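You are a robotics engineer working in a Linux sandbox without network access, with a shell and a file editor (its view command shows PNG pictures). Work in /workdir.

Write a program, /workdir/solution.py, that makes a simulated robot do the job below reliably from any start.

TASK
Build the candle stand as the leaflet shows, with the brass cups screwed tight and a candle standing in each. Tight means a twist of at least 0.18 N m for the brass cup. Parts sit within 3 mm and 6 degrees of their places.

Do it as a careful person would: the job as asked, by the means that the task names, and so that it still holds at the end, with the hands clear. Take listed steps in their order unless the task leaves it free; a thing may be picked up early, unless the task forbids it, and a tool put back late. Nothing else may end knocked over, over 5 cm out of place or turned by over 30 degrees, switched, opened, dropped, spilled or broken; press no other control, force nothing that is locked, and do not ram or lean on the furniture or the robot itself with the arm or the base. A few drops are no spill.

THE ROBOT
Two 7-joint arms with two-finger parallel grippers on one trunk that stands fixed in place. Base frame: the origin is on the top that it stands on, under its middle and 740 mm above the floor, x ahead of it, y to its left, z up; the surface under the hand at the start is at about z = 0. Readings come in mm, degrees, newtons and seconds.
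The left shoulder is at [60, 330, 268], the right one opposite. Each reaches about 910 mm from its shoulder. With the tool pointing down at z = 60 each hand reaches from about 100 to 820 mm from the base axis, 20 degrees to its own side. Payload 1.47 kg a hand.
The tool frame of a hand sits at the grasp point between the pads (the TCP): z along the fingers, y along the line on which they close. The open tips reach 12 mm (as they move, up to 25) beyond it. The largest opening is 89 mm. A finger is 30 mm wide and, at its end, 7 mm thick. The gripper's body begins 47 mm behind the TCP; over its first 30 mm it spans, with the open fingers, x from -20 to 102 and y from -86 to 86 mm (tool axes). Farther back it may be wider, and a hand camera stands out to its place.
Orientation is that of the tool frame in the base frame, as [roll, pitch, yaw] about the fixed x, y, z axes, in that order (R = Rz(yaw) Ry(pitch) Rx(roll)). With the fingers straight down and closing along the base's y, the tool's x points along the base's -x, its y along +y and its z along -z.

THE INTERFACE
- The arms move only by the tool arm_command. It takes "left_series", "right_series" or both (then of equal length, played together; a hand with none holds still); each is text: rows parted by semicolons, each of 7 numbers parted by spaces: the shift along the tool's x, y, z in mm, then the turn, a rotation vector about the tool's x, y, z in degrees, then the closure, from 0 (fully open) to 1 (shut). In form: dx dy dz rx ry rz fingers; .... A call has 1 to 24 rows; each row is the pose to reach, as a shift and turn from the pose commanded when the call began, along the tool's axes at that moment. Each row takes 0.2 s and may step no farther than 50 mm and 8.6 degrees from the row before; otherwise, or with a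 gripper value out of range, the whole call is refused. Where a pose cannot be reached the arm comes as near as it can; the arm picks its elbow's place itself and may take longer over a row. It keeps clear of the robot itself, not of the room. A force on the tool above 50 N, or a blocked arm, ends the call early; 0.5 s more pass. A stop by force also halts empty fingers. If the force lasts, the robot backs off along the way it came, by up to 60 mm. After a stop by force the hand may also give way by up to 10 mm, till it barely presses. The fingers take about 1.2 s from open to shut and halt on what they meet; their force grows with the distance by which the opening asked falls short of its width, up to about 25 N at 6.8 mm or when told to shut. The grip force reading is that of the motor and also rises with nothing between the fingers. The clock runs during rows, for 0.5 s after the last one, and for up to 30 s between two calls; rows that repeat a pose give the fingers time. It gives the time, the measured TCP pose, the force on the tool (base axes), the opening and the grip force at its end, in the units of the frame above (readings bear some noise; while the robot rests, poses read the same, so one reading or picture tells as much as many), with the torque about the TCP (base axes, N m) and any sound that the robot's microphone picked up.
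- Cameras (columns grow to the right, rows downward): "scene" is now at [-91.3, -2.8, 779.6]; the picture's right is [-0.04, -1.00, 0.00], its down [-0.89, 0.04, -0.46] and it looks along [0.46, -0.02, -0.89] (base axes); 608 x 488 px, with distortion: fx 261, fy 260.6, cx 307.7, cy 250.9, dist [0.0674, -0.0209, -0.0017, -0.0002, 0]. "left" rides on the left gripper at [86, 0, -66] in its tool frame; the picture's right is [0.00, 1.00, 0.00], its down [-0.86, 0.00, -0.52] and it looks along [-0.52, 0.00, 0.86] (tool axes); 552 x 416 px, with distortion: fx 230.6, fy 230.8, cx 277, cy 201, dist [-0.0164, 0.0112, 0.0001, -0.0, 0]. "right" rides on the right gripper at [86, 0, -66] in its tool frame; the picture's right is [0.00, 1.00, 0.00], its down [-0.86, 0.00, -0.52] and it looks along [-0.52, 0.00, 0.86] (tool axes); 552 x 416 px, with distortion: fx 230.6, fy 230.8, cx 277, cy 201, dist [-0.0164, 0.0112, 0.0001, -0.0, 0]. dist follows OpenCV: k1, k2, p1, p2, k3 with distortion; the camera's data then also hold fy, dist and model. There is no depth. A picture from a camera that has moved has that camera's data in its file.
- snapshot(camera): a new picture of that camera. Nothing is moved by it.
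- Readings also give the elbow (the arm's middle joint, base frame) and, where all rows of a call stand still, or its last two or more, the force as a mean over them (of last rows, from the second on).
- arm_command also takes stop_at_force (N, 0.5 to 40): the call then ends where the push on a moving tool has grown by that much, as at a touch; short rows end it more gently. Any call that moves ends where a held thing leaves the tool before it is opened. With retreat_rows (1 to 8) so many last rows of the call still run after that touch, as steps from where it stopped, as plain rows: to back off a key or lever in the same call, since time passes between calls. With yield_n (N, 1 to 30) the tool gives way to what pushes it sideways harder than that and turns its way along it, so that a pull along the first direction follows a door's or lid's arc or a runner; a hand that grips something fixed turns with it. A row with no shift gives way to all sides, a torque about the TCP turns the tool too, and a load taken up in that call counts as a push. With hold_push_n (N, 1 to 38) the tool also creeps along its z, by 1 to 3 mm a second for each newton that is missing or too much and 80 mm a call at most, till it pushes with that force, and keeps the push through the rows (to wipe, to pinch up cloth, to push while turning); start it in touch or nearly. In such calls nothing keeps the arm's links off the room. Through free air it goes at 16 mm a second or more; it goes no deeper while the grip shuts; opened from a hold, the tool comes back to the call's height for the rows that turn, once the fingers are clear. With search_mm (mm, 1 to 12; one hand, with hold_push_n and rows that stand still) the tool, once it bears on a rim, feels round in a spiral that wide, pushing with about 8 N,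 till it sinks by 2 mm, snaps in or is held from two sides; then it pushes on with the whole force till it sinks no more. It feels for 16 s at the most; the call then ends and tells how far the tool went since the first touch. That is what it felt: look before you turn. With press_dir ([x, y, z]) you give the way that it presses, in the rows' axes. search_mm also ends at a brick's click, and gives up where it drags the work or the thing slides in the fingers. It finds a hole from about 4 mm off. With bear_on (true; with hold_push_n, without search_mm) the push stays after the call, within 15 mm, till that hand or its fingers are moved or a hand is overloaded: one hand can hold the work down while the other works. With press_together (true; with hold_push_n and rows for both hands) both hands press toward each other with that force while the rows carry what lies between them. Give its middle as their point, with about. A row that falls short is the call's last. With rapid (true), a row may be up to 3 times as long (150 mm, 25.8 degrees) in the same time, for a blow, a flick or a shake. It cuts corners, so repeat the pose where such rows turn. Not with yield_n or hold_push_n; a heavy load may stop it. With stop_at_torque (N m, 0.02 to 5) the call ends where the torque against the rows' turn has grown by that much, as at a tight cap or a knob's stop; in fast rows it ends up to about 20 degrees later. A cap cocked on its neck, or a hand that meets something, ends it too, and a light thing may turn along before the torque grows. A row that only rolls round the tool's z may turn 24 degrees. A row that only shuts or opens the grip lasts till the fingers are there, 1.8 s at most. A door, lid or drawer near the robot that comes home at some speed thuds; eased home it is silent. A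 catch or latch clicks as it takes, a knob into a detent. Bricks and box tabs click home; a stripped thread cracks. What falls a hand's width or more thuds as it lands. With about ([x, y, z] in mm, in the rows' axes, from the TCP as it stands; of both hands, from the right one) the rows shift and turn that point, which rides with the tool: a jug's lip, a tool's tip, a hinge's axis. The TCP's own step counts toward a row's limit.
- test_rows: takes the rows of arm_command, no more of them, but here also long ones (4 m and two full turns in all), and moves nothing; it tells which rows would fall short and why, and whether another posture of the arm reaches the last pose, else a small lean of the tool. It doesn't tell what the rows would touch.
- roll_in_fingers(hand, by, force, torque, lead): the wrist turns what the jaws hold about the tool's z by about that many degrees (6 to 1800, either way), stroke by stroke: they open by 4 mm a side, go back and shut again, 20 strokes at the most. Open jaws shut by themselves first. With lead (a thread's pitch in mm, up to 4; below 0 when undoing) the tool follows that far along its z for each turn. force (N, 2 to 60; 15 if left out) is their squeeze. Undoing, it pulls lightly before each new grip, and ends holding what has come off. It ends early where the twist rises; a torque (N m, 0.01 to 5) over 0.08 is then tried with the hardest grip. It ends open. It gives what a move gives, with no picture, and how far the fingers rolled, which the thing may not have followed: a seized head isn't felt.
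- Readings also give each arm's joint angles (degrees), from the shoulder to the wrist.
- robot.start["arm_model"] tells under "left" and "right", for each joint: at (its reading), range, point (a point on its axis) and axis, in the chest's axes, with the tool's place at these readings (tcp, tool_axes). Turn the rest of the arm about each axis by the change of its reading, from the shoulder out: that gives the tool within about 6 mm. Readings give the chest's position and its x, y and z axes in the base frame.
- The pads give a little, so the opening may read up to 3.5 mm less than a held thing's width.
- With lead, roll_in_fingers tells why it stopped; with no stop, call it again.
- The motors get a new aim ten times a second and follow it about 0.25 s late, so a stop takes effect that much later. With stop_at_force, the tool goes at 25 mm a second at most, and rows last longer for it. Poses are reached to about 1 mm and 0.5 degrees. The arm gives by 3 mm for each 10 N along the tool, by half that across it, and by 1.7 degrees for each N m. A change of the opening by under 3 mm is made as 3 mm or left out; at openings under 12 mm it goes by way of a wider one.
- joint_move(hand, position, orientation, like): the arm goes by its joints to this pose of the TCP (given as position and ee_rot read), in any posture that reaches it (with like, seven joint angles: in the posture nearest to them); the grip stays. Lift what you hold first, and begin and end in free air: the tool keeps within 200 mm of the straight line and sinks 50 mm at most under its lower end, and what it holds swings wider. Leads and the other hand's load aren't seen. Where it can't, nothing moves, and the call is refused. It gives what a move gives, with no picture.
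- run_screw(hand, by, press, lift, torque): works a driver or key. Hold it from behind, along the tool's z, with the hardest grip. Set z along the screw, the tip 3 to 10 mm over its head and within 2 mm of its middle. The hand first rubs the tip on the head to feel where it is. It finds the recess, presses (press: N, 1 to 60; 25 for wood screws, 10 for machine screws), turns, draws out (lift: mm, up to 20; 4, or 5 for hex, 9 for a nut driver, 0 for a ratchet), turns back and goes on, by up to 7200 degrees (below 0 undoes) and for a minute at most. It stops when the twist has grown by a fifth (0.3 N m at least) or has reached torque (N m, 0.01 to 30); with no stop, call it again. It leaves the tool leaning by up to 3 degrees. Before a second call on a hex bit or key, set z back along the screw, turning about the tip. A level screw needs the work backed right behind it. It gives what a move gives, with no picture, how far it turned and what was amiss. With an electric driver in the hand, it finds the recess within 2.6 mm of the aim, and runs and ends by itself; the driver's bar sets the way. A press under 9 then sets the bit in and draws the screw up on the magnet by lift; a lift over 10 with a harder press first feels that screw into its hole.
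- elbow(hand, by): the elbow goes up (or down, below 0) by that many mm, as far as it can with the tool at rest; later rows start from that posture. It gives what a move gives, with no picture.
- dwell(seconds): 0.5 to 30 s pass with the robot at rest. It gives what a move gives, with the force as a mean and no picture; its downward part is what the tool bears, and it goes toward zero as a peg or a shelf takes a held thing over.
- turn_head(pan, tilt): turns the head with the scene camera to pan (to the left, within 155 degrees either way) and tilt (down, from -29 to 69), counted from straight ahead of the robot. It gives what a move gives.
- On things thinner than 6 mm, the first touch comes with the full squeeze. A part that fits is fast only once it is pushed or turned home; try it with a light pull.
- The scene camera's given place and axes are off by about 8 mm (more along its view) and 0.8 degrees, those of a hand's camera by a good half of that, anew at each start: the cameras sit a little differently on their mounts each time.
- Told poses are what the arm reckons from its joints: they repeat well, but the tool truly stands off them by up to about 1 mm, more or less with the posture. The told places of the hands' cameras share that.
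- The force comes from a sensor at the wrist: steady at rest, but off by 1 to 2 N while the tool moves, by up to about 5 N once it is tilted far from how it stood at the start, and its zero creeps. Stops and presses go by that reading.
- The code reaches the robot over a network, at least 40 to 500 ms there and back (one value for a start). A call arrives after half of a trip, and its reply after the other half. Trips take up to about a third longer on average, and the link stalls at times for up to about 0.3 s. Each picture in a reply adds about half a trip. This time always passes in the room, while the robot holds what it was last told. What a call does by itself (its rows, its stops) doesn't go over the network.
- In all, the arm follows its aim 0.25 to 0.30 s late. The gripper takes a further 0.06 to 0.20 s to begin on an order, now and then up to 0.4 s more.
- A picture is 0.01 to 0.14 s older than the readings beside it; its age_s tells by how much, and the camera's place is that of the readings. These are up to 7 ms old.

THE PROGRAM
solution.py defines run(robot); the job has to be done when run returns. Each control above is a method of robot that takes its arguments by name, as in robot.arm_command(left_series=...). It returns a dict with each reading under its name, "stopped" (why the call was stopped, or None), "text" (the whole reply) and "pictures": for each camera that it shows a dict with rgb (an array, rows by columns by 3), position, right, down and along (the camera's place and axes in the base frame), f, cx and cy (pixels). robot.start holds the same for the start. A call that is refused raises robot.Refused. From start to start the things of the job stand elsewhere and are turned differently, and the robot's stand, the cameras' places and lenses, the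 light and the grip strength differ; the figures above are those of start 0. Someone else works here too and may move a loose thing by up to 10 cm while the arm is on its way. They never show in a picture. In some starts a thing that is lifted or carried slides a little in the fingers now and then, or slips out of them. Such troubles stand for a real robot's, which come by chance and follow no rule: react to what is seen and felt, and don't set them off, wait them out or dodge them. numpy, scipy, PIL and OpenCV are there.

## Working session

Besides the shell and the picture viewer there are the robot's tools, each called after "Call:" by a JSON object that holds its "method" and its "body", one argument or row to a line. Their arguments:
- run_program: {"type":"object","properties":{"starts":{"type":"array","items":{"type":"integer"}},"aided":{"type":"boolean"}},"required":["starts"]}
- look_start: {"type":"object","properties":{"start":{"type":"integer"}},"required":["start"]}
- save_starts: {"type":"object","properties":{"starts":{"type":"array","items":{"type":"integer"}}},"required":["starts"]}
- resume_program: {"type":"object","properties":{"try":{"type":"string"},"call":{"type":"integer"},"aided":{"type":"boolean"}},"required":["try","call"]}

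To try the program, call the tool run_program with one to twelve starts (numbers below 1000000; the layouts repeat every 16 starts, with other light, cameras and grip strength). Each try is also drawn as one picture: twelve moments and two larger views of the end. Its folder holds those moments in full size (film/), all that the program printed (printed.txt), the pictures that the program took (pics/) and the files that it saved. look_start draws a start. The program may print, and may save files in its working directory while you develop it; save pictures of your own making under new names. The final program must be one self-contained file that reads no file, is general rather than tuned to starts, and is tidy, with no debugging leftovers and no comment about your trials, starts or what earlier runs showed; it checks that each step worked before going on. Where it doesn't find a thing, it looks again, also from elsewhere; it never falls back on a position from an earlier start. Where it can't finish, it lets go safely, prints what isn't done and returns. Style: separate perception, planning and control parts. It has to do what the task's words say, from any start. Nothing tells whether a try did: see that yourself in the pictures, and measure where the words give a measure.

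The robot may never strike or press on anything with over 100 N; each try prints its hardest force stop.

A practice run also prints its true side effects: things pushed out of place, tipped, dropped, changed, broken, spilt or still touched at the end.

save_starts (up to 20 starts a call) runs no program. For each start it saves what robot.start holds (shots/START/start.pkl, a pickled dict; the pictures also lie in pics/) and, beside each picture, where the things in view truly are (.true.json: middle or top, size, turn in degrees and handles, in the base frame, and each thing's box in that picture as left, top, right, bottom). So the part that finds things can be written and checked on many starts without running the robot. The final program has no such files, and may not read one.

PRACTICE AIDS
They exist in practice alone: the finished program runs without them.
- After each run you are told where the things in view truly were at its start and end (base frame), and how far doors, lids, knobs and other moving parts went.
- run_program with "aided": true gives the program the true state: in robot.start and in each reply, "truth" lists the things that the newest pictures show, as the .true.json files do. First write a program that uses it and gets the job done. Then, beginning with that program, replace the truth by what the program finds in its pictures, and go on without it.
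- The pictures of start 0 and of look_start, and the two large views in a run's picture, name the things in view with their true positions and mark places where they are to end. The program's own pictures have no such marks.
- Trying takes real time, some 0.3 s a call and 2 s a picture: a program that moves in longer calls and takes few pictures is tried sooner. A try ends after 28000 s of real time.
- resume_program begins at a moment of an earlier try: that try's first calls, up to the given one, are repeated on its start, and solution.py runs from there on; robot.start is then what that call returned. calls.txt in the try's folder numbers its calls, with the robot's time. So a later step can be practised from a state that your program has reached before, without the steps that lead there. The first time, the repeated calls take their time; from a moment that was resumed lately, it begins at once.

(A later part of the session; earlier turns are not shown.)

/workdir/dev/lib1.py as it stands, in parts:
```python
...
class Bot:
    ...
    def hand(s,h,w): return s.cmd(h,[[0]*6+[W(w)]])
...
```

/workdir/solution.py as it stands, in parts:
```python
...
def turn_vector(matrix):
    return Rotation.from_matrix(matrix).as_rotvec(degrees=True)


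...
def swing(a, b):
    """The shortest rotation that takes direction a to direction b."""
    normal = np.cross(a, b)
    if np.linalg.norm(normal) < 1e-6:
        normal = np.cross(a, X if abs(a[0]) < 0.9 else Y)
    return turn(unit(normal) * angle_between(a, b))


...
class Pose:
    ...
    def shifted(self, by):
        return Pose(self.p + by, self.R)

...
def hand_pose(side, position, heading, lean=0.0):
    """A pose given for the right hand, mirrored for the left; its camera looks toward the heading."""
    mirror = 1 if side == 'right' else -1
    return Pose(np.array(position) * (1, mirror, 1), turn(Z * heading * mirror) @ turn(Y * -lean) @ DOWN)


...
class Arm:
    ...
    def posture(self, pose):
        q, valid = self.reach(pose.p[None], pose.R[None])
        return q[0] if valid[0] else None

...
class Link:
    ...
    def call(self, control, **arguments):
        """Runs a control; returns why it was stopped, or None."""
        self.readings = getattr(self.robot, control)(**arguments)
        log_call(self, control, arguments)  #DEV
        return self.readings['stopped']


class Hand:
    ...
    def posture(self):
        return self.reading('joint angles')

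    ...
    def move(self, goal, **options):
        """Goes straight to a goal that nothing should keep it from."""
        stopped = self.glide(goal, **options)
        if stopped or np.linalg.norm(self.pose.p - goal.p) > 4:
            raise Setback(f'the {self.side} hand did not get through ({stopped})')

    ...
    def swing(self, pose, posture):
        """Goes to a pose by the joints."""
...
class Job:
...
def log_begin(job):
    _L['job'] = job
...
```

```bash
cd /workdir; cat src/c_detect.py; cat dev/hook.py; cat dev/lg.sh; cat dev/build.py; cat dev/data.py dev/f2.py dev/truth.py
```

```text
# Redness and yellowness of each paint against the green board, and their spread across and along the
# direction in which the colour of the light shifts them.
PAINTS = {
    'board': ((0.0, 0.01), 0.035, 0.09), 'table': ((0.36, 0.38), 0.04, 0.07), 'grey': ((0.15, 0.02), 0.04, 0.10),
    'pine': ((0.54, 0.59), 0.06, 0.09), 'brass': ((0.44, 1.05), 0.14, 0.20), 'red': ((0.88, 0.49), 0.11, 0.11),
    'dark': ((0.40, 0.20), 0.06, 0.07),
}
LIGHT_AXES = np.array([[0.8, 0.6], [-0.6, 0.8]], np.float32)


def board_tint(views):
    """The colour in which a camera shows the board, the greenest large thing in its pictures."""
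    colours = np.vstack([v.colour[v.blind == 0][::7] for v in views])
    colours = colours[colours[:, 0] > np.percentile(colours[:, 0], 20), 1:]
    across = colours @ LIGHT_AXES[:, 0]
    return np.median(colours[across < np.percentile(across, 6) + 0.035], axis=0)


def classify(view, tint):
    """Gives a view its paints: for each, the likelihood that a pixel has it."""
    chroma = cv2.GaussianBlur(view.colour, (0, 0), 0.6)[..., 1:] - tint
    across, along = cv2.split(chroma.astype(np.float32) @ LIGHT_AXES)
    fits = {}
    for name, (mean, narrow, wide) in PAINTS.items():
        a, b = map(float, np.array(mean) @ LIGHT_AXES)
        fits[name] = (1 + (((across - a) / narrow) ** 2 + ((along - b) / wide) ** 2) / 5) ** -3.5
    total = sum(fits.values()) + 1e-3
    view.paint = {name: value / total for name, value in fits.items()}


CELL = 4.0
GRID = np.stack(np.meshgrid(np.arange(-200, 900, CELL), np.arange(-860, 760, CELL), indexing='ij'), -1)


def top_view(view, image, z):
    """An image laid on the ground plan at height z, and the cells that the view shows."""
    points = np.dstack([GRID, np.full(GRID.shape[:2], z)])
    pixels = view.project(points)
    steep = np.linalg.norm(GRID - view.camera.p[:2], axis=2) < 2.4 * (view.camera.p[2] - z)
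    seen = view.shows(pixels) & steep & (view.camera.local(points)[..., 2] > 20)
    return sample(image, pixels) * seen, seen.astype(np.float32)


def fused_top_view(views, paints, z):
    """For each cell, the sum over the views of the likelihood of these paints, and the number of views."""
    layers = [top_view(v, sum(v.paint[name] for name in paints), z) for v in views]
    return sum(cover for cover, _ in layers), sum(seen for _, seen in layers)


def annulus(inner, outer):
    n = int(outer / CELL)
    r = np.hypot(*np.mgrid[-n:n + 1, -n:n + 1]) * CELL
    kernel = ((r >= inner) & (r <= outer)).astype(np.float32)
    return kernel / kernel.sum()


def peaks(score, least, apart):
    """The cells of the ground plan where a score peaks, best first."""
    found = []
    cells = np.argwhere((score >= cv2.dilate(score, np.ones((3, 3)))) & (score > least))
    for i, j in sorted(cells, key=lambda c: -score[c[0], c[1]]):
        if all(np.linalg.norm(GRID[i, j] - GRID[other]) > apart for other in found):
            found.append((i, j))
    return found


def blob_score(view, paint):
    """For each cell of the ground plan, how much it shows a patch of this paint about as large as a bead."""
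    cover, seen = top_view(view, view.paint[paint], 22.0)
    core, ring = annulus(0, 17), annulus(32, 42)
    around = cv2.filter2D(cover, -1, ring) / (cv2.filter2D(seen, -1, ring) + 0.05)
    return cv2.filter2D(cover, -1, core) - around


def upright_candles(views):
    """Places on the ground plan where a candle stands in the rack."""
    layers = [fused_top_view(views, ['red'], z) for z in (40.0, 60.0, 80.0, 100.0, 116.0)]
    shares = [cover / np.maximum(seen, 1) for cover, seen in layers]
    score = cv2.GaussianBlur(np.prod(shares, axis=0) ** 0.2, (0, 0), 1.3)
    return [GRID[cell] for cell in peaks(score, 0.4, 35)]


@dataclass
class Board:
    """The work board: its middle and its half sizes."""
    pose: Pose
    half: np.ndarray

    def inside(self, xy):
        """How far within the board's edge these places lie; below 0 outside."""
        local = (np.asarray(xy)[..., :2] - self.pose.p[:2]) @ self.pose.R[:2, :2]
        return (self.half - np.abs(local)).min(-1)

    def ground(self, xy):
        return BOARD_TOP * (self.inside(xy) > 0)

    def resting(self, shape, xy, R=np.eye(3)):
        """The pose in which a shape at this place and turn touches the board or the table."""
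        points = shape.cloud @ R.T
        return Pose([xy[0], xy[1], np.max(self.ground(points[:, :2] + xy[:2]) - points[:, 2])], R)


def largest_patch(mask):
    count, labels, stats, _ = cv2.connectedComponentsWithStats(mask.astype(np.uint8))
    if count < 2:
        return np.zeros((0, 2), np.float32)
    return GRID[labels == 1 + stats[1:, cv2.CC_STAT_AREA].argmax()].astype(np.float32)


def rectangle(points, z):
    """The smallest rectangle round some places: its frame, with x along the long side, and its half sizes."""
    centre, size, angle = cv2.minAreaRect(points)
    return Pose([*centre, z], turn(Z * (angle + 90 * (size[1] > size[0])))), np.sort(size)[::-1] / 2 + CELL / 3


def find_board(views):
    cover, seen = fused_top_view(views, ['board'], BOARD_TOP)
    green = cv2.morphologyEx((cover > 0.35 * seen + 0.2).astype(np.uint8), cv2.MORPH_OPEN, np.ones((3, 3)))
    patch = largest_patch(green)
    return Board(*rectangle(patch, BOARD_TOP)) if len(patch) > 2000 else None


@dataclass
class Room:
    """What stands round the table: walls at its far and right edges, and the leaflet leaning back."""
    far: float
    right: float
    left: float
    leaflet: tuple      # x of its front foot, and the y that it spans


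def find_room(views, board):
    """Takes whatever does not look like the table or the board for a wall or the leaflet."""
    layers = [top_view(v, v.paint['board'] + v.paint['table'], 0.0)[0] for v in views]
    bare = np.max([cv2.GaussianBlur(layer, (0, 0), 1.0) for layer in layers], axis=0) > 0.6
    bare = cv2.morphologyEx(bare.astype(np.uint8), cv2.MORPH_OPEN, np.ones((5, 5))) | (board.inside(GRID) > -8)
    shown = np.max([top_view(v, v.paint['board'], 0.0)[1] for v in views], axis=0) > 0
    patch = largest_patch(bare)
    xs, ys = GRID[:, 0, 0], GRID[0, :, 1]
    beside = patch[np.abs(patch[:, 0] - board.pose.p[0]) < 150]
    far, right, left = np.percentile(patch[:, 0], 99.7), *np.percentile(beside[:, 1], [0.3, 99.7])
    beyond = (bare == 0) & (xs > board.pose.p[0])[:, None]
    front = np.where(beyond.any(0), xs[beyond.argmax(0)], xs[-1])
    covered = shown & (bare == 0)
    deep = np.array([covered[(xs >= x) & (xs < x + 110), j].mean() > 0.9 for j, x in enumerate(front)])
    near = deep & (front < far - 120) & (ys > right + 60) & (ys < left - 60)
    closed = cv2.morphologyEx(near[None].astype(np.uint8), cv2.MORPH_CLOSE, np.ones((1, 9)))[0]
    runs = [list(run) for on, run in itertools.groupby(range(len(ys)), lambda j: closed[j]) if on]
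    span = max(runs, key=len, default=[])
    if len(span) < 25:
        return Room(far, right, left, (far, 0.0, 0.0))
    return Room(far, right, left, (np.percentile(front[span], 15) - CELL, ys[span[0]], ys[span[-1]]))


def paint_share(targets, pose):
    """How much of a shape's picture has its paint."""
    total = count = 0.0
    for view, shape in targets:
        inner = pose.apply(np.vstack([piece.mean(0) + (piece[::3] - piece.mean(0)) * k
                                      for piece in shape.pieces for k in (0.45, 0.8)]))
        pixels = view.project(inner)
        seen = view.shows(pixels)
        total += sample(view.paint[shape.paint], pixels[None])[0, seen].sum()
        count += seen.sum()
    return total / max(count, 20)


def bore_direction(view, centre):
    """The direction from a ball's middle to the dark spot on it, and how dark that spot is."""
    radius, height = SHAPES['ball'].bore
    size = radius * view.scale(centre)
    light = view.colour[..., 0]
    dark = cv2.GaussianBlur(light, (0, 0), 1.3 * size) - cv2.GaussianBlur(light, (0, 0), 0.45 * size)
    u, v = np.mgrid[-1:1:51j, -1:1:51j].reshape(2, -1)
    ways = np.c_[u, v, np.sqrt(np.abs(1 - u * u - v * v))][u * u + v * v < 0.8]
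    ways = ways @ swing(Z, unit(view.camera.p - centre)).T
    pixels = view.project(centre + height * ways)
    depth = sample(dark, pixels[None])[0] * view.shows(pixels)
    return ways[depth.argmax()], float(depth.max())


@dataclass(eq=False)
class Sighting:
    kind: str
    pose: Pose
    quality: float


def rated_fit(targets, start, freedom, prior=None):
    """Fits a body and rates the fit by its edges and its paint."""
    pose, support = fit(targets, start, freedom, prior)
    return pose, support * min(1.0, paint_share(targets, pose) / 0.6)


def appraise(views, kind, start, freedom, prior=None):
    shape = SHAPES[kind]
    pose, quality = rated_fit([(view, shape) for view in views], start, freedom, prior)
    axis = -pose.axis if shape.two_way and pose.axis[2] < 0 else pose.axis
    return Sighting(kind, Pose(pose.p, swing(Z, axis)), quality)


def distinct(sightings):
    """The best of each group of sightings that share a place."""
    kept = []
    for s in sorted(sightings, key=lambda s: -s.quality):
        if all(np.linalg.norm(s.pose.p - other.pose.p) > 25 for other in kept):
            kept.append(s)
    return kept


def centred(view, shape, pose, reach):
    """A pose moved over the ground, by up to about reach mm, to where the contour fits best; and how well."""
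    shift, votes = best_shift(view, shape, pose, max(3.0, reach * view.scale(pose.p)))
    return Pose(view.at_height(view.project(pose.p) + shift, pose.p[2]), pose.R), votes


def leaning_axes(kind):
    """Directions in which a part's axis may come to rest."""
    leans = {'knob': (35, 70, 100, 180), 'cup': (55, 85, 110, 180), 'disc': (24,), 'candle': (90,)}[kind]
    return [turn(Z * heading) @ turn(Y * lean) @ Z for lean in leans
            for heading in (range(0, 360, 15 if kind == 'candle' else 30) if lean < 180 else (0,))]


def examine_upright(views, kind, xy, board):
    """The best fit of a part that stands upright at about xy, on the board or on the table."""
    shape, edge = SHAPES[kind], board.inside(xy)
    grounds = [z for z, possible in ((BOARD_TOP, edge > -20), (0.0, edge < 20)) if possible]
    starts = [centred(views[0], shape, Pose([*xy[:2], z + shape.height / 2]), 14)[0] for z in grounds]
    return max((appraise(views, kind, start, leeway(10, 0.5, 0)) for start in starts), key=lambda s: s.quality)


def examine(views, kind, xy, board):
    """The pose of a loose part of this kind at about xy: upright if that explains the views, else leaning."""
    shape, view = SHAPES[kind], views[0]
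    upright = examine_upright(views, kind, xy, board)
    if kind == 'ball':
        centre = upright.pose.p
        axis, depth = max((bore_direction(v, centre) for v in views), key=lambda spot: spot[1])
        if depth < 0.12:
            axis = unit(np.cross(centre - view.camera.p, Z))
        starts = [Pose(centre, swing(Z, axis))]
    elif upright.quality > 0.8:
        starts = [upright.pose]
    else:
        tries = [centred(view, shape, board.resting(shape, xy, swing(Z, axis)), 14) for axis in leaning_axes(kind)]
        starts = [pose for pose, _ in sorted(tries, key=lambda t: -t[1])[:3]] + [upright.pose]
    leaning = max((appraise(views, kind, s, leeway(10, 2.0, 15), board.resting(shape, s.p, s.R)) for s in starts),
                  key=lambda s: s.quality)
    if leaning.pose.tilt > 9 and leaning.quality > upright.quality + (-0.02 if kind == 'ball' else 0.05):
        return leaning
    return upright


def find_parts(views, board, wanted, kinds, look=examine):
    """The loose parts of these kinds that the views show at the places that wanted(xy) accepts."""
    found = []
    for paint in sorted({SHAPES[kind].paint for kind in kinds}):
        scores = np.array([blob_score(view, paint) for view in views])
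        for cell in peaks(np.sort(scores, axis=0)[-2:].mean(0), 0.3, 30):
            if not wanted(GRID[cell]):
                continue
            merit = scores[(slice(None),) + cell]
            order = np.argsort([-m * np.sqrt(v.scale([*GRID[cell], 22])) for m, v in zip(merit, views)])
            clear = [views[k] for k in order[:3] if merit[k] > 0.5 * merit[order[0]]]
            best = max((look(clear, kind, GRID[cell], board) for kind in SHAPES if SHAPES[kind].paint == paint),
                       key=lambda s: s.quality)
            if best.quality > 0.45 and best.kind in kinds:
                found.append(best)
    return distinct(found)


def examine_candle(views, near):
    """A candle that stands in the rack at about this pose; the rack hides its foot."""
    rack = block((-30, 30), (-30, 30), (BOARD_TOP, RACK_TOP + 4)) + near.p * (1, 1, 0)
    return appraise([view.without([rack]) for view in views], 'candle', near, leeway(5, 0.3, 0))


def standing_candles(views):
    height = RACK_TOP - RACK_DEPTH + SHAPES['candle'].height / 2
    return [examine_candle(views, Pose([*xy, height])) for xy in upright_candles(views)]


def lying_candles(views, board):
    shape = SHAPES['candle']
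    cover, seen = fused_top_view(views, ['red'], BOARD_TOP + shape.radius)
    count, labels = cv2.connectedComponents((cover > 0.4 * seen + 0.1).astype(np.uint8))
    found = []
    for patch in (GRID[labels == k].astype(np.float32) for k in range(1, count)):
        if len(patch) > 60:
            frame, _ = rectangle(patch, 0.0)
            starts = [board.resting(shape, frame.p, swing(Z, end * frame.R[:, 0])) for end in (1, -1)]
            fits = [appraise(views, 'candle', start, leeway(10, 2, 5, 10)) for start in starts]
            found.append(max(fits, key=lambda s: s.quality))
    return [s for s in found if s.quality > 0.45]


def find_held(view, tool, kind, expected):
    """How a part lies in the fingers, given how it should lie (both in tool axes); and how well that fits."""
    shape, (x, y, z), still = SHAPES[kind], tool.R.T, np.zeros(3)
    targets, start = [(view, shape)], tool @ expected

    def freedom(across, along, lean):
        return np.array([[*x * across, *still], [*z * along, *still], [*y * 0.3, *still],
                         [*still, *y * lean], [*still, *x * 0.5]]).T

    pose, quality = rated_fit(targets, start, freedom(2, 0.15, 3))
    if quality < 0.8 or np.linalg.norm(pose.p - start.p) > 2.5:
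        guesses = []
        for lean in (0, -12, 12, -25, 25, -45, 45):
            guess = Pose(start.p, turn(y * lean) @ start.R)
            shift, votes = best_shift(view, shape, guess, 14 * view.scale(guess.p))
            ray = view.ray(view.project(guess.p) + shift)
            for keep in (x, z):
                depth = (guess.p - view.camera.p) @ keep / (ray @ keep)
                guesses.append((votes, Pose(view.camera.p + ray * depth, guess.R)))
        guesses = [guess for _, guess in sorted(guesses, key=lambda g: -g[0])[:4]] + [pose]
        slid = max((rated_fit(targets, guess, freedom(5, 5, 10), start) for guess in guesses), key=lambda f: f[1])
        if slid[1] > quality + 0.02:
            pose, quality = slid
    return tool.inverse() @ pose, quality


def rod_shape(rod, foot):
    length = ROD_LENGTHS[rod]
    return Shape('steel', [lathe((3.9, foot), (3.9, length - 2), (2.3, length)) + X * ROD_SPOTS[rod]])


def base_target(view, pose):
    """The base's outline, less its glossy sides where they mirror the board toward this camera."""
    eye, half = pose.local(view.camera.p), np.array([BASE_LENGTH, BASE_WIDTH]) / 2
    mirrors = []
    for k in (0, 1):
        if -5 < abs(eye[k]) - half[k] < 0.55 * eye[2]:
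            spans = [(-half[0], half[0]), (-half[1], half[1])]
            spans[k] = np.sign(eye[k]) * (half[k] + np.array([-4, 4]))
            mirrors.append(pose.apply(block(*spans, (0, -BASE_HEIGHT))))
    return view.without(mirrors), BASE


def rough_base(views):
    """The frame of the stand, roughly, from the dark patch that its base makes."""
    height = BOARD_TOP + BASE_HEIGHT
    cover, seen = fused_top_view(views, ['dark'], height)
    dark = cv2.morphologyEx((cover > 0.45 * seen + 0.1).astype(np.uint8), cv2.MORPH_OPEN, np.ones((3, 3)))
    patch = largest_patch(cv2.morphologyEx(dark, cv2.MORPH_CLOSE, np.ones((9, 9))))
    if len(patch) < 500:
        return None
    return fit([(view, BASE) for view in views], rectangle(patch, height)[0], leeway(20, 2, 0.5, 8),
               reaches=(12, 9, 6, 4))[0]


import time as _time, pickle as _pickle, traceback as _tb
np.set_printoptions(precision=1, suppress=True, linewidth=250)
_L = dict(f=None, job=None, n=2, t0=_time.time(), shots=[], calls=0, sb=[])
def log(*a):
    if _L['f'] is None: _L['f'] = open('log.txt', 'w', buffering=1)
    t = _L['job'].link.readings['clock'] if _L['job'] else 0
    if a[0] == 'SETBACK': _L['sb'].append('%.0f %s' % (t, str(a[1])[:60]))
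    print('%.0f' % t, *a, file=_L['f'])
def log_call(link, control, args):
    _L['calls'] += 1
    r = link.readings; side = args.get('hand') or [k for k in args if k.endswith('_series')][0].split('_')[0]
    extra = [l[:170] for l in r['text'].split('\n') if not l.startswith(('left_', 'right_', 'clock', 'chest', 'head', 'left joints', 'right joints', 'truth'))]
    opts = {k: v for k, v in args.items() if k not in ('hand', 'position', 'orientation', 'like', 'press_dir') and not k.endswith('_series')}
    log('  .', _L['calls'], control[:5], side[0], r[side + '_position'], 'w', r[side + '_width'], 'F', r[side + '_ft_force'], 'q', np.round(r[side + '_joint angles']).astype(int), opts or '', *extra)
def log_shot(hand, reply):
    _L['n'] += 1; _L['calls'] += 1
    job = _L['job']; ld = job.load
    truth = [(t['name'], t['centre'], t['yaw'], t['tilt']) for t in reply.get('truth', [])]
    pic = {k: v for k, v in reply['pictures'][hand.side].items() if k != 'rgb'}
    w = job.world
    _L['shots'].append(dict(n=_L['n'], side=hand.side, pic=pic, tool=(hand.pose.p, hand.pose.R), w=hand.opening, truth=truth,
        load=ld and (ld.kind, ld.grip.p, ld.grip.R), stand=w.stand and (w.stand.p, w.stand.R), seated=[w.seats.index(s) for s in w.seated],
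        loose=[(s.kind, s.pose.p, s.pose.R) for s in w.loose], clock=job.link.readings['clock']))
    near = [t for t in truth if np.linalg.norm(np.array(t[1][:2]) - hand.pose.p[:2]) < 40 or t[0].endswith('base')]
    log('  pic', _L['n'], hand.side[0], *['%s%s y%.0f T%s' % (t[0].split()[-1], [int(v) for v in t[1]], t[2], t[3]) for t in near])
    _dump()
def _dump():
    job = _L['job']; w = job.world
    _pickle.dump(dict(shots=_L['shots'], cams={s: (c.mount, c.tint) for s, c in job.cameras.items()},
        board=w.board and (w.board.pose.p, w.board.pose.R, w.board.half), room=w.room and (w.room.far, w.room.right, w.room.left, w.room.leaflet), rack=w.rack and (w.rack.p, w.rack.R)), open('shots.pkl', 'wb'))
def log_world(w):
    log('WORLD stand', w.stand.p, 'tilt %.1f' % w.stand.tilt, 'missing', w.missing(), *['%s%s T%.0f q%.2f' % (s.kind, s.pose.p.round().astype(int), s.pose.tilt, s.quality) for s in w.loose])
def log_begin(job):
    _L['job'] = job
def log_end(job):
    _dump()
    print('t %.0f wall %.0f cpu %.0f' % (job.link.readings['clock'], _time.time() - _L['t0'], _time.process_time()), *_L['sb'][:8], sep='|')
#!/bin/bash
# usage: lg.sh run_dir from to [all]
f=/workdir/runs/$1/log.txt
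awk -v a=$2 -v b=$3 '$1>=a && $1<=b' $f | { [ -z "$4" ] && grep -vE '^[0-9]+   \. |^[0-9]+ test' || cat; } | sed -E "s/  +/ /g; s/\[ /[/g; s/ \]/]/g; s/the force on the tool changed by as much as was asked.*/FORCE/; s/stopped in row/row/; s/ \((left|right) hand\)//; s/'//g; s/stop_at_//; s/the commanded pose.*//" | cut -c1-${W:-210}
import sys,glob,re
src=''.join(open(f).read() for f in sorted(glob.glob('/workdir/src/*.py')))
if 'final' in sys.argv: src=''.join(l for l in src.splitlines(True) if not l.rstrip().endswith('#DEV'))
else: src+=open('/workdir/dev/hook.py').read()+''.join(open(a).read() for a in sys.argv[1:])
open('/workdir/solution.py','w').write(src); compile(src,'solution.py','exec'); print(len(src.splitlines()),'lines')
import sys, glob, json, pickle, time, numpy as np, cv2, os
np.set_printoptions(precision=2,suppress=True,linewidth=220)
def source(parts=None):
    fs=sorted(glob.glob('/workdir/src/*.py'))
    return ''.join(open(f).read() for f in fs if parts is None or os.path.basename(f)[0] in parts)
def loadpic(f):
    j=json.load(open(f[:-4]+'.json')); j['rgb']=cv2.imread(f)[:,:,::-1].copy(); return j
KIND={'pine knob':'knob','white ball':'ball','grey disc':'disc','brass cup':'cup','red candle':'candle','candle stand base':'stand'}
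S6=(0,1,2,3,5,7,8,9,11,12,13,15)
def run6(s):
    L=pickle.load(open(f'/workdir/runs/006_start{s}/log.pkl','rb'))
    fs=sorted(glob.glob(f'/workdir/runs/006_start{s}/pics/*.png'))[3:]
    out=[]; truth={}
    for e,f in zip(L,fs):
        pic=dict(e[1]); pic['rgb']=cv2.imread(f)[:,:,::-1].copy()
        out.append(dict(cam=e[0],pic=pic,tcp=e[3:5] if len(e)>3 else None,w=e[5] if len(e)>3 else None))
        for t in e[2]:
            if t['name'] in KIND: truth[(t['name'],tuple(t['centre']))]=dict(t,kind=KIND[t['name']])
    return out,list(truth.values())
import sys; sys.path.insert(0,'/workdir/dev')
from f1 import *
HE=pickle.load(open('dev/he.pkl','rb'))
NOM=Pose([86,0,-66],nearest_rotation(np.array([[0,1,0],[-0.8557,0,-0.5176],[-0.5176,0,0.8557]]).T))
def pv(run,n,w=88.7,s=0):
    f=glob.glob(f'runs/{run}/pics/{n:03d}_*.png')[0]; h=f.split('_')[-1][:-4]
    v=View(loadpic(f),HE[s,h]); v.tool=v.told@NOM.inverse(); return v.without([v.tool.apply(c) for c in hand_clouds(w,1)])
def zoom(v,sh,pose,half=None,S=440,txt=''):
    c=v.project(pose.p); half=half or max(sh.radius*1.5,sh.height*0.7)*v.scale(pose.p); s=S/2/half
    M=np.array([[-s,0,S/2+s*c[0]],[0,-s,S/2+s*c[1]]])
    src=np.clip(v.rgb[:,:,::-1]*1.5,0,255).astype(np.uint8); src[v.blind>0,0]+=40
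    im=cv2.warpAffine(src,M,(S,S),flags=cv2.INTER_CUBIC)
    P,N,B=contour(v,sh,pose)
    for p in v.project(P): cv2.circle(im,tuple((M@np.r_[p,1]).round().astype(int)),1,(255,0,255),-1)
    cv2.putText(im,txt,(3,12),0,0.4,(0,255,255))
    return im
def grid(ims,cols,out='dev/v.png'):
    ims=list(ims)
    while len(ims)%cols: ims.append(np.zeros_like(ims[0]))
    cv2.imwrite(out,np.vstack([np.hstack(ims[k:k+cols]) for k in range(0,len(ims),cols)]))
R4='004_start0'; R3='003_start0'
CASES=[('knob',R4,9,58,(441,206,26)),('knob',R4,6,58,(441,206,26)),('knob',R3,96,88,(441,206,26)),('knob',R4,11,35,(441,206,26)),
('ball',R4,52,60,(445,-123,27)),('ball',R4,50,60,(445,-123,27)),('ball','006_start0',57,88,(445,-123,27)),('ball',R4,55,39,(445,-123,27)),
('cup',R4,92,50,(423,137,27)),('cup',R4,90,50,(423,137,27)),('cup',R3,96,88,(513,184,27)),('cup',R4,94,28,(423,137,27)),
('disc',R3,103,88,(279,242,19)),('disc',R3,105,88,(279,242,19)),('disc','006_start0',74,88,(279,242,19)),('candle',R3,40,88,(508,-259,68))]
if __name__=='__main__':
    ims=[]
    for kind,run,n,w,p in CASES:
        v=pv(run,n,w); sh=SHAPES[kind]; pose,q=fit([(v,sh)],Pose(p),leeway(10,0.5,0))
        ims.append(zoom(v,sh,pose,txt=f'{kind} {n} {pose.p-p} q{q:.2f}'))
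    grid(ims,4)
import json,sys,pickle
def things(s):
    out={}
    for cam in ('scene','right','left'):
        for t in json.load(open(f'/workdir/shots/{s}/pics/000_{cam}.true.json'))['things']:
            out[(t['name'],tuple(t['centre']))]=t
    return sorted(out.values(),key=lambda t:t['name'])
if __name__=='__main__':
  for s in map(int,sys.argv[1:]):
    d=pickle.load(open(f'/workdir/shots/{s}/start.pkl','rb'))
    print('== start',s,'L',d['left_position'],d['left_ee_rot'],'R',d['right_position'],d['right_ee_rot'])
    T=things(s)
    for n in sorted(set(t['name'] for t in T)):
        print('  ',n[-10:], ' | '.join(f"{t['centre'][0]:.0f},{t['centre'][1]:.0f},{t['centre'][2]:.0f}"+(f" T{t['tilt']}" if t['tilt'] else '')+(f" y{t['yaw']:.0f} {t['size']}" if 'stand' in n else '') for t in T if t['name']==n))
```

```bash
cd /workdir; W=230 dev/lg.sh 007_start0 45 130 all | head -90; cat runs/007_start0/calls.txt | head -30 | cut -c1-200
```

```text
45 . 27 joint l [449.5, 400.5, 449.9] w 88.7 F [0.1, -0.3, 0.0] q [-9 -11 -1 92 0 99 -10] 
45 mounts [-0.1 2.6 2.2 -0.1 0.3 -0.3] [-7.5 1.2 -2. -0.2 0.3 -0.]
45 find_stand [0.87] [305.3 33.4 35.7] 0.1
45 WORLD stand [305.3 33.4 37.] tilt 0.0 missing [] knob[440 206 26] T0 q0.99 knob[374 378 26] T0 q0.99 knob[163 -63 17] T0 q0.97 ball[375 -366 26] T0 q0.99 ball[112 86 18] T37 q0.96 ball[445 -123 26] T0 q0.90 disc[204 -231 15] T2
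45 FETCH knob [440.2 206.1 26.] tilt 0 left cost 1.5 lean 0 pitch 0 [0. 0. 9.6] True
60 . 28 joint l [440.5, 206.5, 230.3] w 88.7 F [0.3, 0.0, -0.3] q [18 -13 0 130 0 63 -42] 
60 test every row is in reach
61 . 29 arm_c l [440.9, 206.4, 229.9] w 53.9 F [0.2, -0.2, -0.2] q [18 -13 0 130 0 63 -42] 
61 pic 15 l base[306, 33, 83] y-91 T0 knob[441, 206, 26] y90 T0
61 refit knob [440.4 206.4 26.] [0.2 0.3 -0.] tilt 0/0 q 0.99
63 . 31 arm_c l [440.8, 206.3, 90.3] w 53.9 F [0.5, -0.3, -0.2] q [17 0 1 142 0 38 -42] 
63 pic 16 l base[306, 33, 83] y-91 T0 knob[441, 206, 26] y90 T0
63 refit knob [440.6 206. 26.] [0.2 -0.4 -0.] tilt 0/0 q 0.82
67 . 33 arm_c l [440.8, 206.1, 35.3] w 53.9 F [0.3, -0.4, 0.0] q [17 9 1 143 0 28 -42] {force: 6}
68 . 34 arm_c l [440.9, 206.1, 35.5] w 35.7 F [0.3, -0.3, 0.0] q [17 9 1 143 0 28 -42] 
70 . 35 arm_c l [440.9, 206.1, 90.4] w 35.7 F [0.3, -0.3, -0.2] q [17 0 1 142 0 38 -42] 
71 . 36 arm_c l [440.6, 206.2, 229.8] w 35.7 F [-0.1, -0.2, -0.3] q [17 -13 1 130 0 63 -42] 
73 . 37 joint l [303.8, -67.3, 230.0] w 35.7 F [0.2, 0.0, -0.2] q [52 -1 6 118 0 63 -2] 
73 test every row is in reach
73 pic 17 l base[306, 33, 83] y-91 T0 knob[305, -67, 221] y89 T0
73 held knob [-0. -0.2 9.6] [0. -0.2 0.] pitch 0.1/0.4 q 0.72 at [304. -67.2 220.4]
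73 track [-0.1 -0.6 0.] [-0. 0. 0.] sup 0.91 0.88 rod [304.7 -67.2 37.]
75 . 39 arm_c l [304.0, -67.3, 167.1] w 35.7 F [0.4, 0.0, 0.5] q [52 3 6 124 -1 53 -1] 
75 pic 18 l base[306, 33, 83] y-91 T0 knob[304, -68, 158] y89 T0
75 held knob [0.4 0.3 9.6] [0.4 0.5 0.] pitch 0.4/0.9 q 0.76 at [304. -67.8 157.5]
75 track [0. -0.1 0.] [-0.1 0.1 0.] sup 0.91 0.88 rod [304.6 -67.2 37.]
77 . 41 arm_c l [304.8, -66.7, 145.7] w 35.7 F [0.4, -0.4, -0.1] q [52 5 6 126 -1 49 -1] {force: 6}
79 . 42 arm_c l [304.7, -66.9, 129.1] w 35.7 F [0.4, -0.2, -0.3] q [52 6 7 127 -1 46 -1] {force: 4} row 6: FORCE
79 insert not in 13.5 of 64.0 off [-0.3 -0.1]
80 . 43 arm_c l [304.7, -66.9, 129.1] w 49.9 F [0.6, -0.3, -0.1] q [52 6 7 127 -1 46 -1] 
81 . 44 arm_c l [304.2, -66.1, 185.8] w 49.9 F [0.2, -0.4, 0.3] q [51 1 7 123 0 55 -2] 
81 pic 19 l base[306, 33, 83] y-91 T0 knob[305, -67, 54] y76 T0
81 track [0.4 -0.1 0.] [-0.1 0. 0.] sup 0.91 0.87 rod [304.7 -67.3 37.]
81 SEAT knob on the outer rod q 0.89 h 0.6
83 . 46 arm_c l [305.1, -66.1, 200.1] w 49.9 F [0.4, -0.5, -0.1] q [51 0 7 121 0 57 -2] 
83 FETCH knob [162.7 -63.2 16.9] tilt 0 left cost 1.5 lean 0 pitch 0 [0. 0. 9.6] True
85 . 47 joint l [162.4, -63.2, 229.9] w 49.9 F [0.3, -0.7, -0.1] q [74 -12 2 129 0 63 0] 
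85 test every row is in reach
86 . 48 arm_c l [162.4, -63.1, 229.7] w 53.9 F [0.5, -0.3, 0.1] q [73 -12 2 129 0 63 0] 
86 pic 20 l base[306, 33, 83] y-91 T0 knob[163, -64, 17] y148 T0
86 refit knob [162.2 -63.2 16.9] [-0.5 0. -0.] tilt 0/0 q 0.95
89 . 50 arm_c l [162.7, -62.8, 81.8] w 53.9 F [0.4, -0.6, 0.0] q [72 2 4 141 0 36 1] 
89 pic 21 l base[306, 33, 83] y-91 T0 knob[163, -64, 17] y148 T0
89 refit knob [162.5 -63.7 16.9] [0.3 -0.5 -0.] tilt 0/0 q 0.60
92 . 52 arm_c l [162.8, -63.4, 26.5] w 53.9 F [0.7, -0.3, 0.0] q [71 11 4 142 -2 27 2] {force: 6}
94 . 53 arm_c l [162.8, -63.3, 26.6] w 36.0 F [0.5, -0.2, 0.3] q [71 11 4 142 -2 27 2] 
95 . 54 arm_c l [162.6, -63.4, 81.3] w 36.0 F [0.4, -0.2, -0.2] q [71 3 5 141 0 36 1] 
97 . 55 arm_c l [162.3, -63.2, 229.9] w 35.7 F [0.6, -0.2, -0.1] q [69 -12 6 129 1 63 -1] 
99 . 56 joint l [306.8, 133.7, 230.3] w 35.7 F [0.8, -0.6, 0.1] q [40 -31 -1 145 0 66 -6] 
99 test every row is in reach
99 pic 22 l base[306, 33, 83] y-91 T0 knob[307, 133, 220] y177 T0
99 held knob [1.6 0.5 9.7] [1.3 0.5 -0.] pitch 0.1/0.4 q 0.85 at [307.5 132.2 220.6]
99 track [-0.2 1. 0.] [-0.2 -0.3 0.] sup 0.81 0.85 rod [306.2 133.3 37.]
101 . 58 arm_c l [305.9, 135.1, 167.8] w 35.7 F [0.6, -0.3, -0.6] q [39 -26 -1 152 0 54 -6] 
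101 pic 23 l base[306, 33, 83] y-91 T0 knob[306, 135, 158] y177 T0
101 held knob [0. 0.9 9.7] [-1.5 0.3 -0.] pitch 0.4/0.7 q 0.85 at [305.3 134.5 158.1]
101 track [0.1 0. 0.] [0. -0.3 0.] sup 0.80 0.91 rod [306.1 133. 37.]
102 . 60 arm_c l [306.0, 134.4, 145.5] w 35.7 F [0.4, -0.2, 0.1] q [39 -25 -1 156 0 48 -7] {force: 6}
103 . 61 arm_c l [307.0, 133.5, 145.4] w 35.7 F [0.2, -0.2, 0.0] q [39 -25 -1 155 0 48 -7] 
106 . 62 arm_c l [307.2, 133.7, 107.5] w 35.7 F [-0.2, -0.3, -0.5] q [39 -19 -1 158 0 40 -7] {force: 4} row 12: FORCE
106 insert not in 35.2 of 64.0 off [-0.1 -0.6]
108 . 63 arm_c l [307.2, 133.7, 107.4] w 50.5 F [0.1, -0.3, -0.4] q [39 -19 -1 158 0 40 -7] 
109 . 64 arm_c l [307.4, 132.8, 185.5] w 50.5 F [0.8, -0.1, 0.3] q [39 -28 0 151 0 56 -7] 
109 pic 24 l base[306, 33, 83] y-91 T0 knob[307, 133, 54] y167 T0
109 track [0.3 0.5 0.] [-0. -0.4 0.] sup 0.78 0.82 rod [306.8 133.1 37.]
109 SEAT knob on the outer rod q 0.88 h 0.3
110 . 66 arm_c l [308.4, 132.7, 200.2] w 50.5 F [0.3, -0.2, -0.1] q [39 -29 0 149 0 59 -7] 
110 FETCH knob [374.1 377.6 25.8] tilt 0 left cost 1.7 lean 0 pitch 0 [0. 0. 9.6] True
112 . 67 joint l [374.4, 377.7, 229.6] w 50.5 F [0.5, -0.2, -0.2] q [-8 -30 0 145 0 66 6] 
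112 test every row is in reach
114 . 68 arm_c l [374.3, 377.2, 230.1] w 54.5 F [0.3, -0.1, -0.3] q [-8 -30 0 145 0 66 7] 
114 pic 25 l base[306, 33, 83] y-91 T0 knob[375, 378, 26] y-29 T0
114 refit knob [374.5 377.7 25.8] [0.4 0.1 -0.] tilt 0/0 q 1.00
116 . 70 arm_c l [374.6, 377.6, 90.8] w 54.5 F [0.6, -0.3, 0.2] q [-8 -15 0 158 0 37 6] 
116 pic 26 l base[306, 33, 83] y-91 T0 knob[375, 378, 26] y-29 T0
116 refit knob [374.8 377.4 25.8] [0.3 -0.3 -0.] tilt 0/0 q 0.90
120 . 72 arm_c l [374.7, 377.7, 35.3] w 54.5 F [0.6, -0.2, -0.2] q [-8 -4 0 160 0 24 6] {force: 6}
121 . 73 arm_c l [374.6, 377.7, 35.2] w 36.0 F [0.4, -0.4, -0.2] q [-8 -4 0 160 0 24 6] 
122 . 74 arm_c l [374.1, 377.7, 90.7] w 36.0 F [0.4, -0.3, -0.3] q [-8 -15 0 158 0 37 7] 
124 . 75 arm_c l [374.6, 377.4, 230.2] w 36.0 F [0.4, -0.3, 0.0] q [-8 -30 0 145 0 66 7] 
126 . 76 joint l [305.3, 33.4, 230.1] w 36.0 F [0.3, -0.1, -0.2] q [49 -16 1 134 1 63 4] 
126 test every row is in reach
126 pic 27 l base[306, 33, 83] y-91 T0 knob[305, 33, 221] y-90 T1
126 held knob [0.5 0.1 9.5] [0.4 0.1 0.1] pitch 0.1/1.1 q 0.87 at [305.6 32.9 220.6]
126 track [-0. 0.4 0.] [0. -0.2 0.] sup 0.80 0.85 rod [305.6 33.3 37.]
128 . 78 arm_c l [305.6, 34.1, 207.6] w 36.0 F [0.3, 0.0, -0.1] q [48 -16 2 137 0 58 4] 
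128 pic 28 l base[306, 33, 83] y-91 T0 knob[306, 34, 198] y-90 T1
128 held knob [0. 0.6 9.5] [-0.5 0.5 0.] pitch 1.1/1.1 q 0.82 at [305.3 33.5 198.1]
128 track [-0.1 0.2 0.] [0. -0.4 0.] sup 0.79 0.78 rod [305.5 33.2 37.]
130 . 80 arm_c l [305.8, 33.8, 185.5] w 36.0 F [0.1, -0.5, 0.0] q [48 -14 2 140 0 54 4] {force: 6}
1 3.2 s joint_move
2 7.5 s joint_move
3 7.7 s snapshot
4 9.3 s joint_move
5 9.4 s snapshot
6 11.3 s joint_move
7 11.5 s snapshot
8 14.1 s joint_move
9 14.3 s snapshot
10 16.4 s joint_move
11 16.6 s snapshot
12 21.8 s joint_move
13 21.9 s snapshot
14 24.1 s joint_move
15 26.7 s joint_move
16 26.9 s snapshot
17 28.6 s joint_move
18 28.8 s snapshot
19 31.3 s joint_move
20 31.4 s snapshot
21 34.9 s joint_move
22 35.0 s snapshot
23 37.2 s joint_move
24 37.3 s snapshot
25 42.6 s joint_move
26 42.7 s snapshot
27 44.9 s joint_move
28 59.5 s joint_move
29 59.7 s test_rows
30 61.2 s arm_command
```

```bash
cd /workdir; cp solution.py dev/solution_007.py; cat > dev/x1.py <<'EOF'

def run(robot):
    job = Job(robot); log_begin(job)
    side = 'right'; hand = job.hands[side]; arm = job.arms[side]
    np.set_printoptions(precision=2)
    pose = hand_pose(side, (330, -60, 300), 0)
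    hand.swing(pose, arm.posture(pose))
    def rep(tag):
        print(tag, 'err', hand.pose.p - hand.aim.p, turn_vector(hand.pose.R @ hand.aim.R.T), file=f)
    f = open('x.txt', 'w', buffering=1)
    rep('swing')
    for k in range(4): hand.run([np.zeros(6)]); rep('still1')
    for k in range(3): hand.run([np.zeros(6)] * 8); rep('still8')
    for k in range(2): hand.link.call('dwell', seconds=1.0) if False else None
    for k in range(6): hand.move(hand.aim.shifted(-Z * 2), step=1); rep('down2')
    for k in range(4): hand.move(hand.aim.shifted(-Z * 2), step=1, stop_at_force=3); rep('down2 guarded')
    for d in (X, -X, Y, -Y):
        for k in range(3): hand.move(hand.aim.shifted(d * 0.5)); rep('half %s' % d)
    for k in range(3):
        hand.move(hand.aim.shifted(Z * 22)); rep('up22')
        hand.move(hand.aim.shifted(-Z * 22), step=12, stop_at_force=6); rep('down22')
        hand.run([np.zeros(6)] * 3); rep('  still3')
        hand.move(hand.aim.shifted(-Z * 3), step=1, stop_at_force=6); rep('  down3')
    for k in range(3):
        hand.move(hand.aim.shifted(Z * 22)); rep('up22')
        hand.move(hand.aim.shifted(-Z * 22), step=3); rep('down22 slow')
        hand.move(hand.aim.shifted(-Z * 3), step=1, stop_at_force=6); rep('  down3')
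    goal = hand.aim
    for k in range(3):
        hand.move(goal.shifted(np.array([10, -10, 22]))); hand.move(goal); rep('back')
        for j in range(4):
            miss = goal.p - hand.pose.p
            hand.move(hand.aim.shifted(miss * 0.6)); print('   corrected', hand.pose.p - goal.p, file=f)
    print(hand.link.readings['text'], file=f)
EOF
python3 dev/build.py dev/x1.py
```

```text
2138 lines
```

Call:
{"method": "run_program", "body": {
  "starts": [0,4],
  "aided": true
}}

```text
start 0: the program ran to its end; ended at 82 s after 69 calls; force stops 0; side effects: none; picture: runs/008_start0/film.png
truly, at the start (base frame, mm): candle stand base middle [306.0, 33.0, 83.0], turned -91.0 degrees; pine knob middle [441.0, 206.0, 26.0], turned 90.0 degrees; white ball middle [445.0, -123.0, 27.0], turned -44.0 degrees; pine knob middle [375.0, 378.0, 26.0], turned -29.0 degrees; grey disc middle [204.0, -231.0, 16.0], turned -90.0 degrees; white ball middle [375.0, -365.0, 27.0], turned 177.0 degrees; grey disc middle [279.0, 242.0, 19.0], turned 176.0 degrees; pine knob middle [163.0, -64.0, 17.0], turned 148.0 degrees; white ball middle [112.0, 86.0, 19.0], turned -120.0 degrees; red candle middle [509.0, -199.0, 68.0], turned -91.0 degrees; red candle middle [508.0, -259.0, 68.0], turned -91.0 degrees; red candle middle [508.0, -319.0, 68.0], turned -91.0 degrees; brass cup middle [423.0, 137.0, 27.0], turned 108.0 degrees; brass cup middle [485.0, 97.0, 27.0], turned 8.0 degrees; brass cup middle [513.0, 184.0, 27.0], turned -174.0 degrees; candle stand work board middle [391.0, 33.0, 15.0], turned -91.0 degrees
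truly, at the end (base frame, mm): candle stand base middle [306.0, 33.0, 83.0], turned -91.0 degrees; pine knob middle [441.0, 206.0, 26.0], turned 90.0 degrees; white ball middle [445.0, -123.0, 27.0], turned -44.0 degrees; pine knob middle [375.0, 378.0, 26.0], turned -29.0 degrees; grey disc middle [204.0, -231.0, 16.0], turned -90.0 degrees; white ball middle [375.0, -365.0, 27.0], turned 177.0 degrees; grey disc middle [279.0, 242.0, 19.0], turned 176.0 degrees; pine knob middle [163.0, -64.0, 17.0], turned 148.0 degrees; white ball middle [112.0, 86.0, 19.0], turned -120.0 degrees; red candle middle [509.0, -199.0, 68.0], turned -91.0 degrees; red candle middle [508.0, -259.0, 68.0], turned -91.0 degrees; red candle middle [508.0, -319.0, 68.0], turned -91.0 degrees; brass cup middle [423.0, 137.0, 27.0], turned 108.0 degrees; brass cup middle [485.0, 97.0, 27.0], turned 8.0 degrees; brass cup middle [513.0, 184.0, 27.0], turned -174.0 degrees; candle stand work board middle [391.0, 33.0, 15.0], turned -91.0 degrees

start 4: the program ran to its end; ended at 93 s after 69 calls; force stops 0; side effects: none; picture: runs/008_start4/film.png
truly, at the start (base frame, mm): candle stand base middle [302.0, -124.0, 83.0], turned -90.0 degrees; pine knob middle [473.0, 27.0, 26.0], turned -50.0 degrees; white ball middle [433.0, -261.0, 27.0], turned -116.0 degrees; pine knob middle [483.0, 142.0, 26.0], turned 79.0 degrees; grey disc middle [120.0, -132.0, 10.0], turned 68.0 degrees; white ball middle [440.0, -396.0, 27.0], turned 11.0 degrees; grey disc middle [241.0, 252.0, 19.0], turned -176.0 degrees; pine knob middle [196.0, -92.0, 20.0], turned -117.0 degrees; white ball middle [305.0, -519.0, 27.0], turned -44.0 degrees; red candle middle [507.0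, -354.0, 68.0], turned -90.0 degrees; red candle middle [507.0, -414.0, 68.0], turned -90.0 degrees; red candle middle [507.0, -474.0, 68.0], turned -90.0 degrees; brass cup middle [499.0, -108.0, 27.0], turned -100.0 degrees; brass cup middle [439.0, -45.0, 27.0], turned 81.0 degrees; brass cup middle [549.0, -246.0, 27.0], turned -98.0 degrees; candle stand work board middle [387.0, -124.0, 15.0], turned -90.0 degrees
truly, at the end (base frame, mm): candle stand base middle [302.0, -124.0, 83.0], turned -90.0 degrees; pine knob middle [473.0, 27.0, 26.0], turned -50.0 degrees; white ball middle [433.0, -261.0, 27.0], turned -116.0 degrees; pine knob middle [483.0, 142.0, 26.0], turned 79.0 degrees; grey disc middle [120.0, -132.0, 10.0], turned 68.0 degrees; white ball middle [440.0, -396.0, 27.0], turned 11.0 degrees; grey disc middle [241.0, 252.0, 19.0], turned -176.0 degrees; pine knob middle [196.0, -92.0, 20.0], turned -117.0 degrees; white ball middle [305.0, -519.0, 27.0], turned -44.0 degrees; red candle middle [507.0, -354.0, 68.0], turned -90.0 degrees; red candle middle [507.0, -414.0, 68.0], turned -90.0 degrees; red candle middle [507.0, -474.0, 68.0], turned -90.0 degrees; brass cup middle [499.0, -108.0, 27.0], turned -100.0 degrees; brass cup middle [439.0, -45.0, 27.0], turned 81.0 degrees; brass cup middle [549.0, -246.0, 27.0], turned -98.0 degrees; candle stand work board middle [387.0, -124.0, 15.0], turned -90.0 degrees
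```

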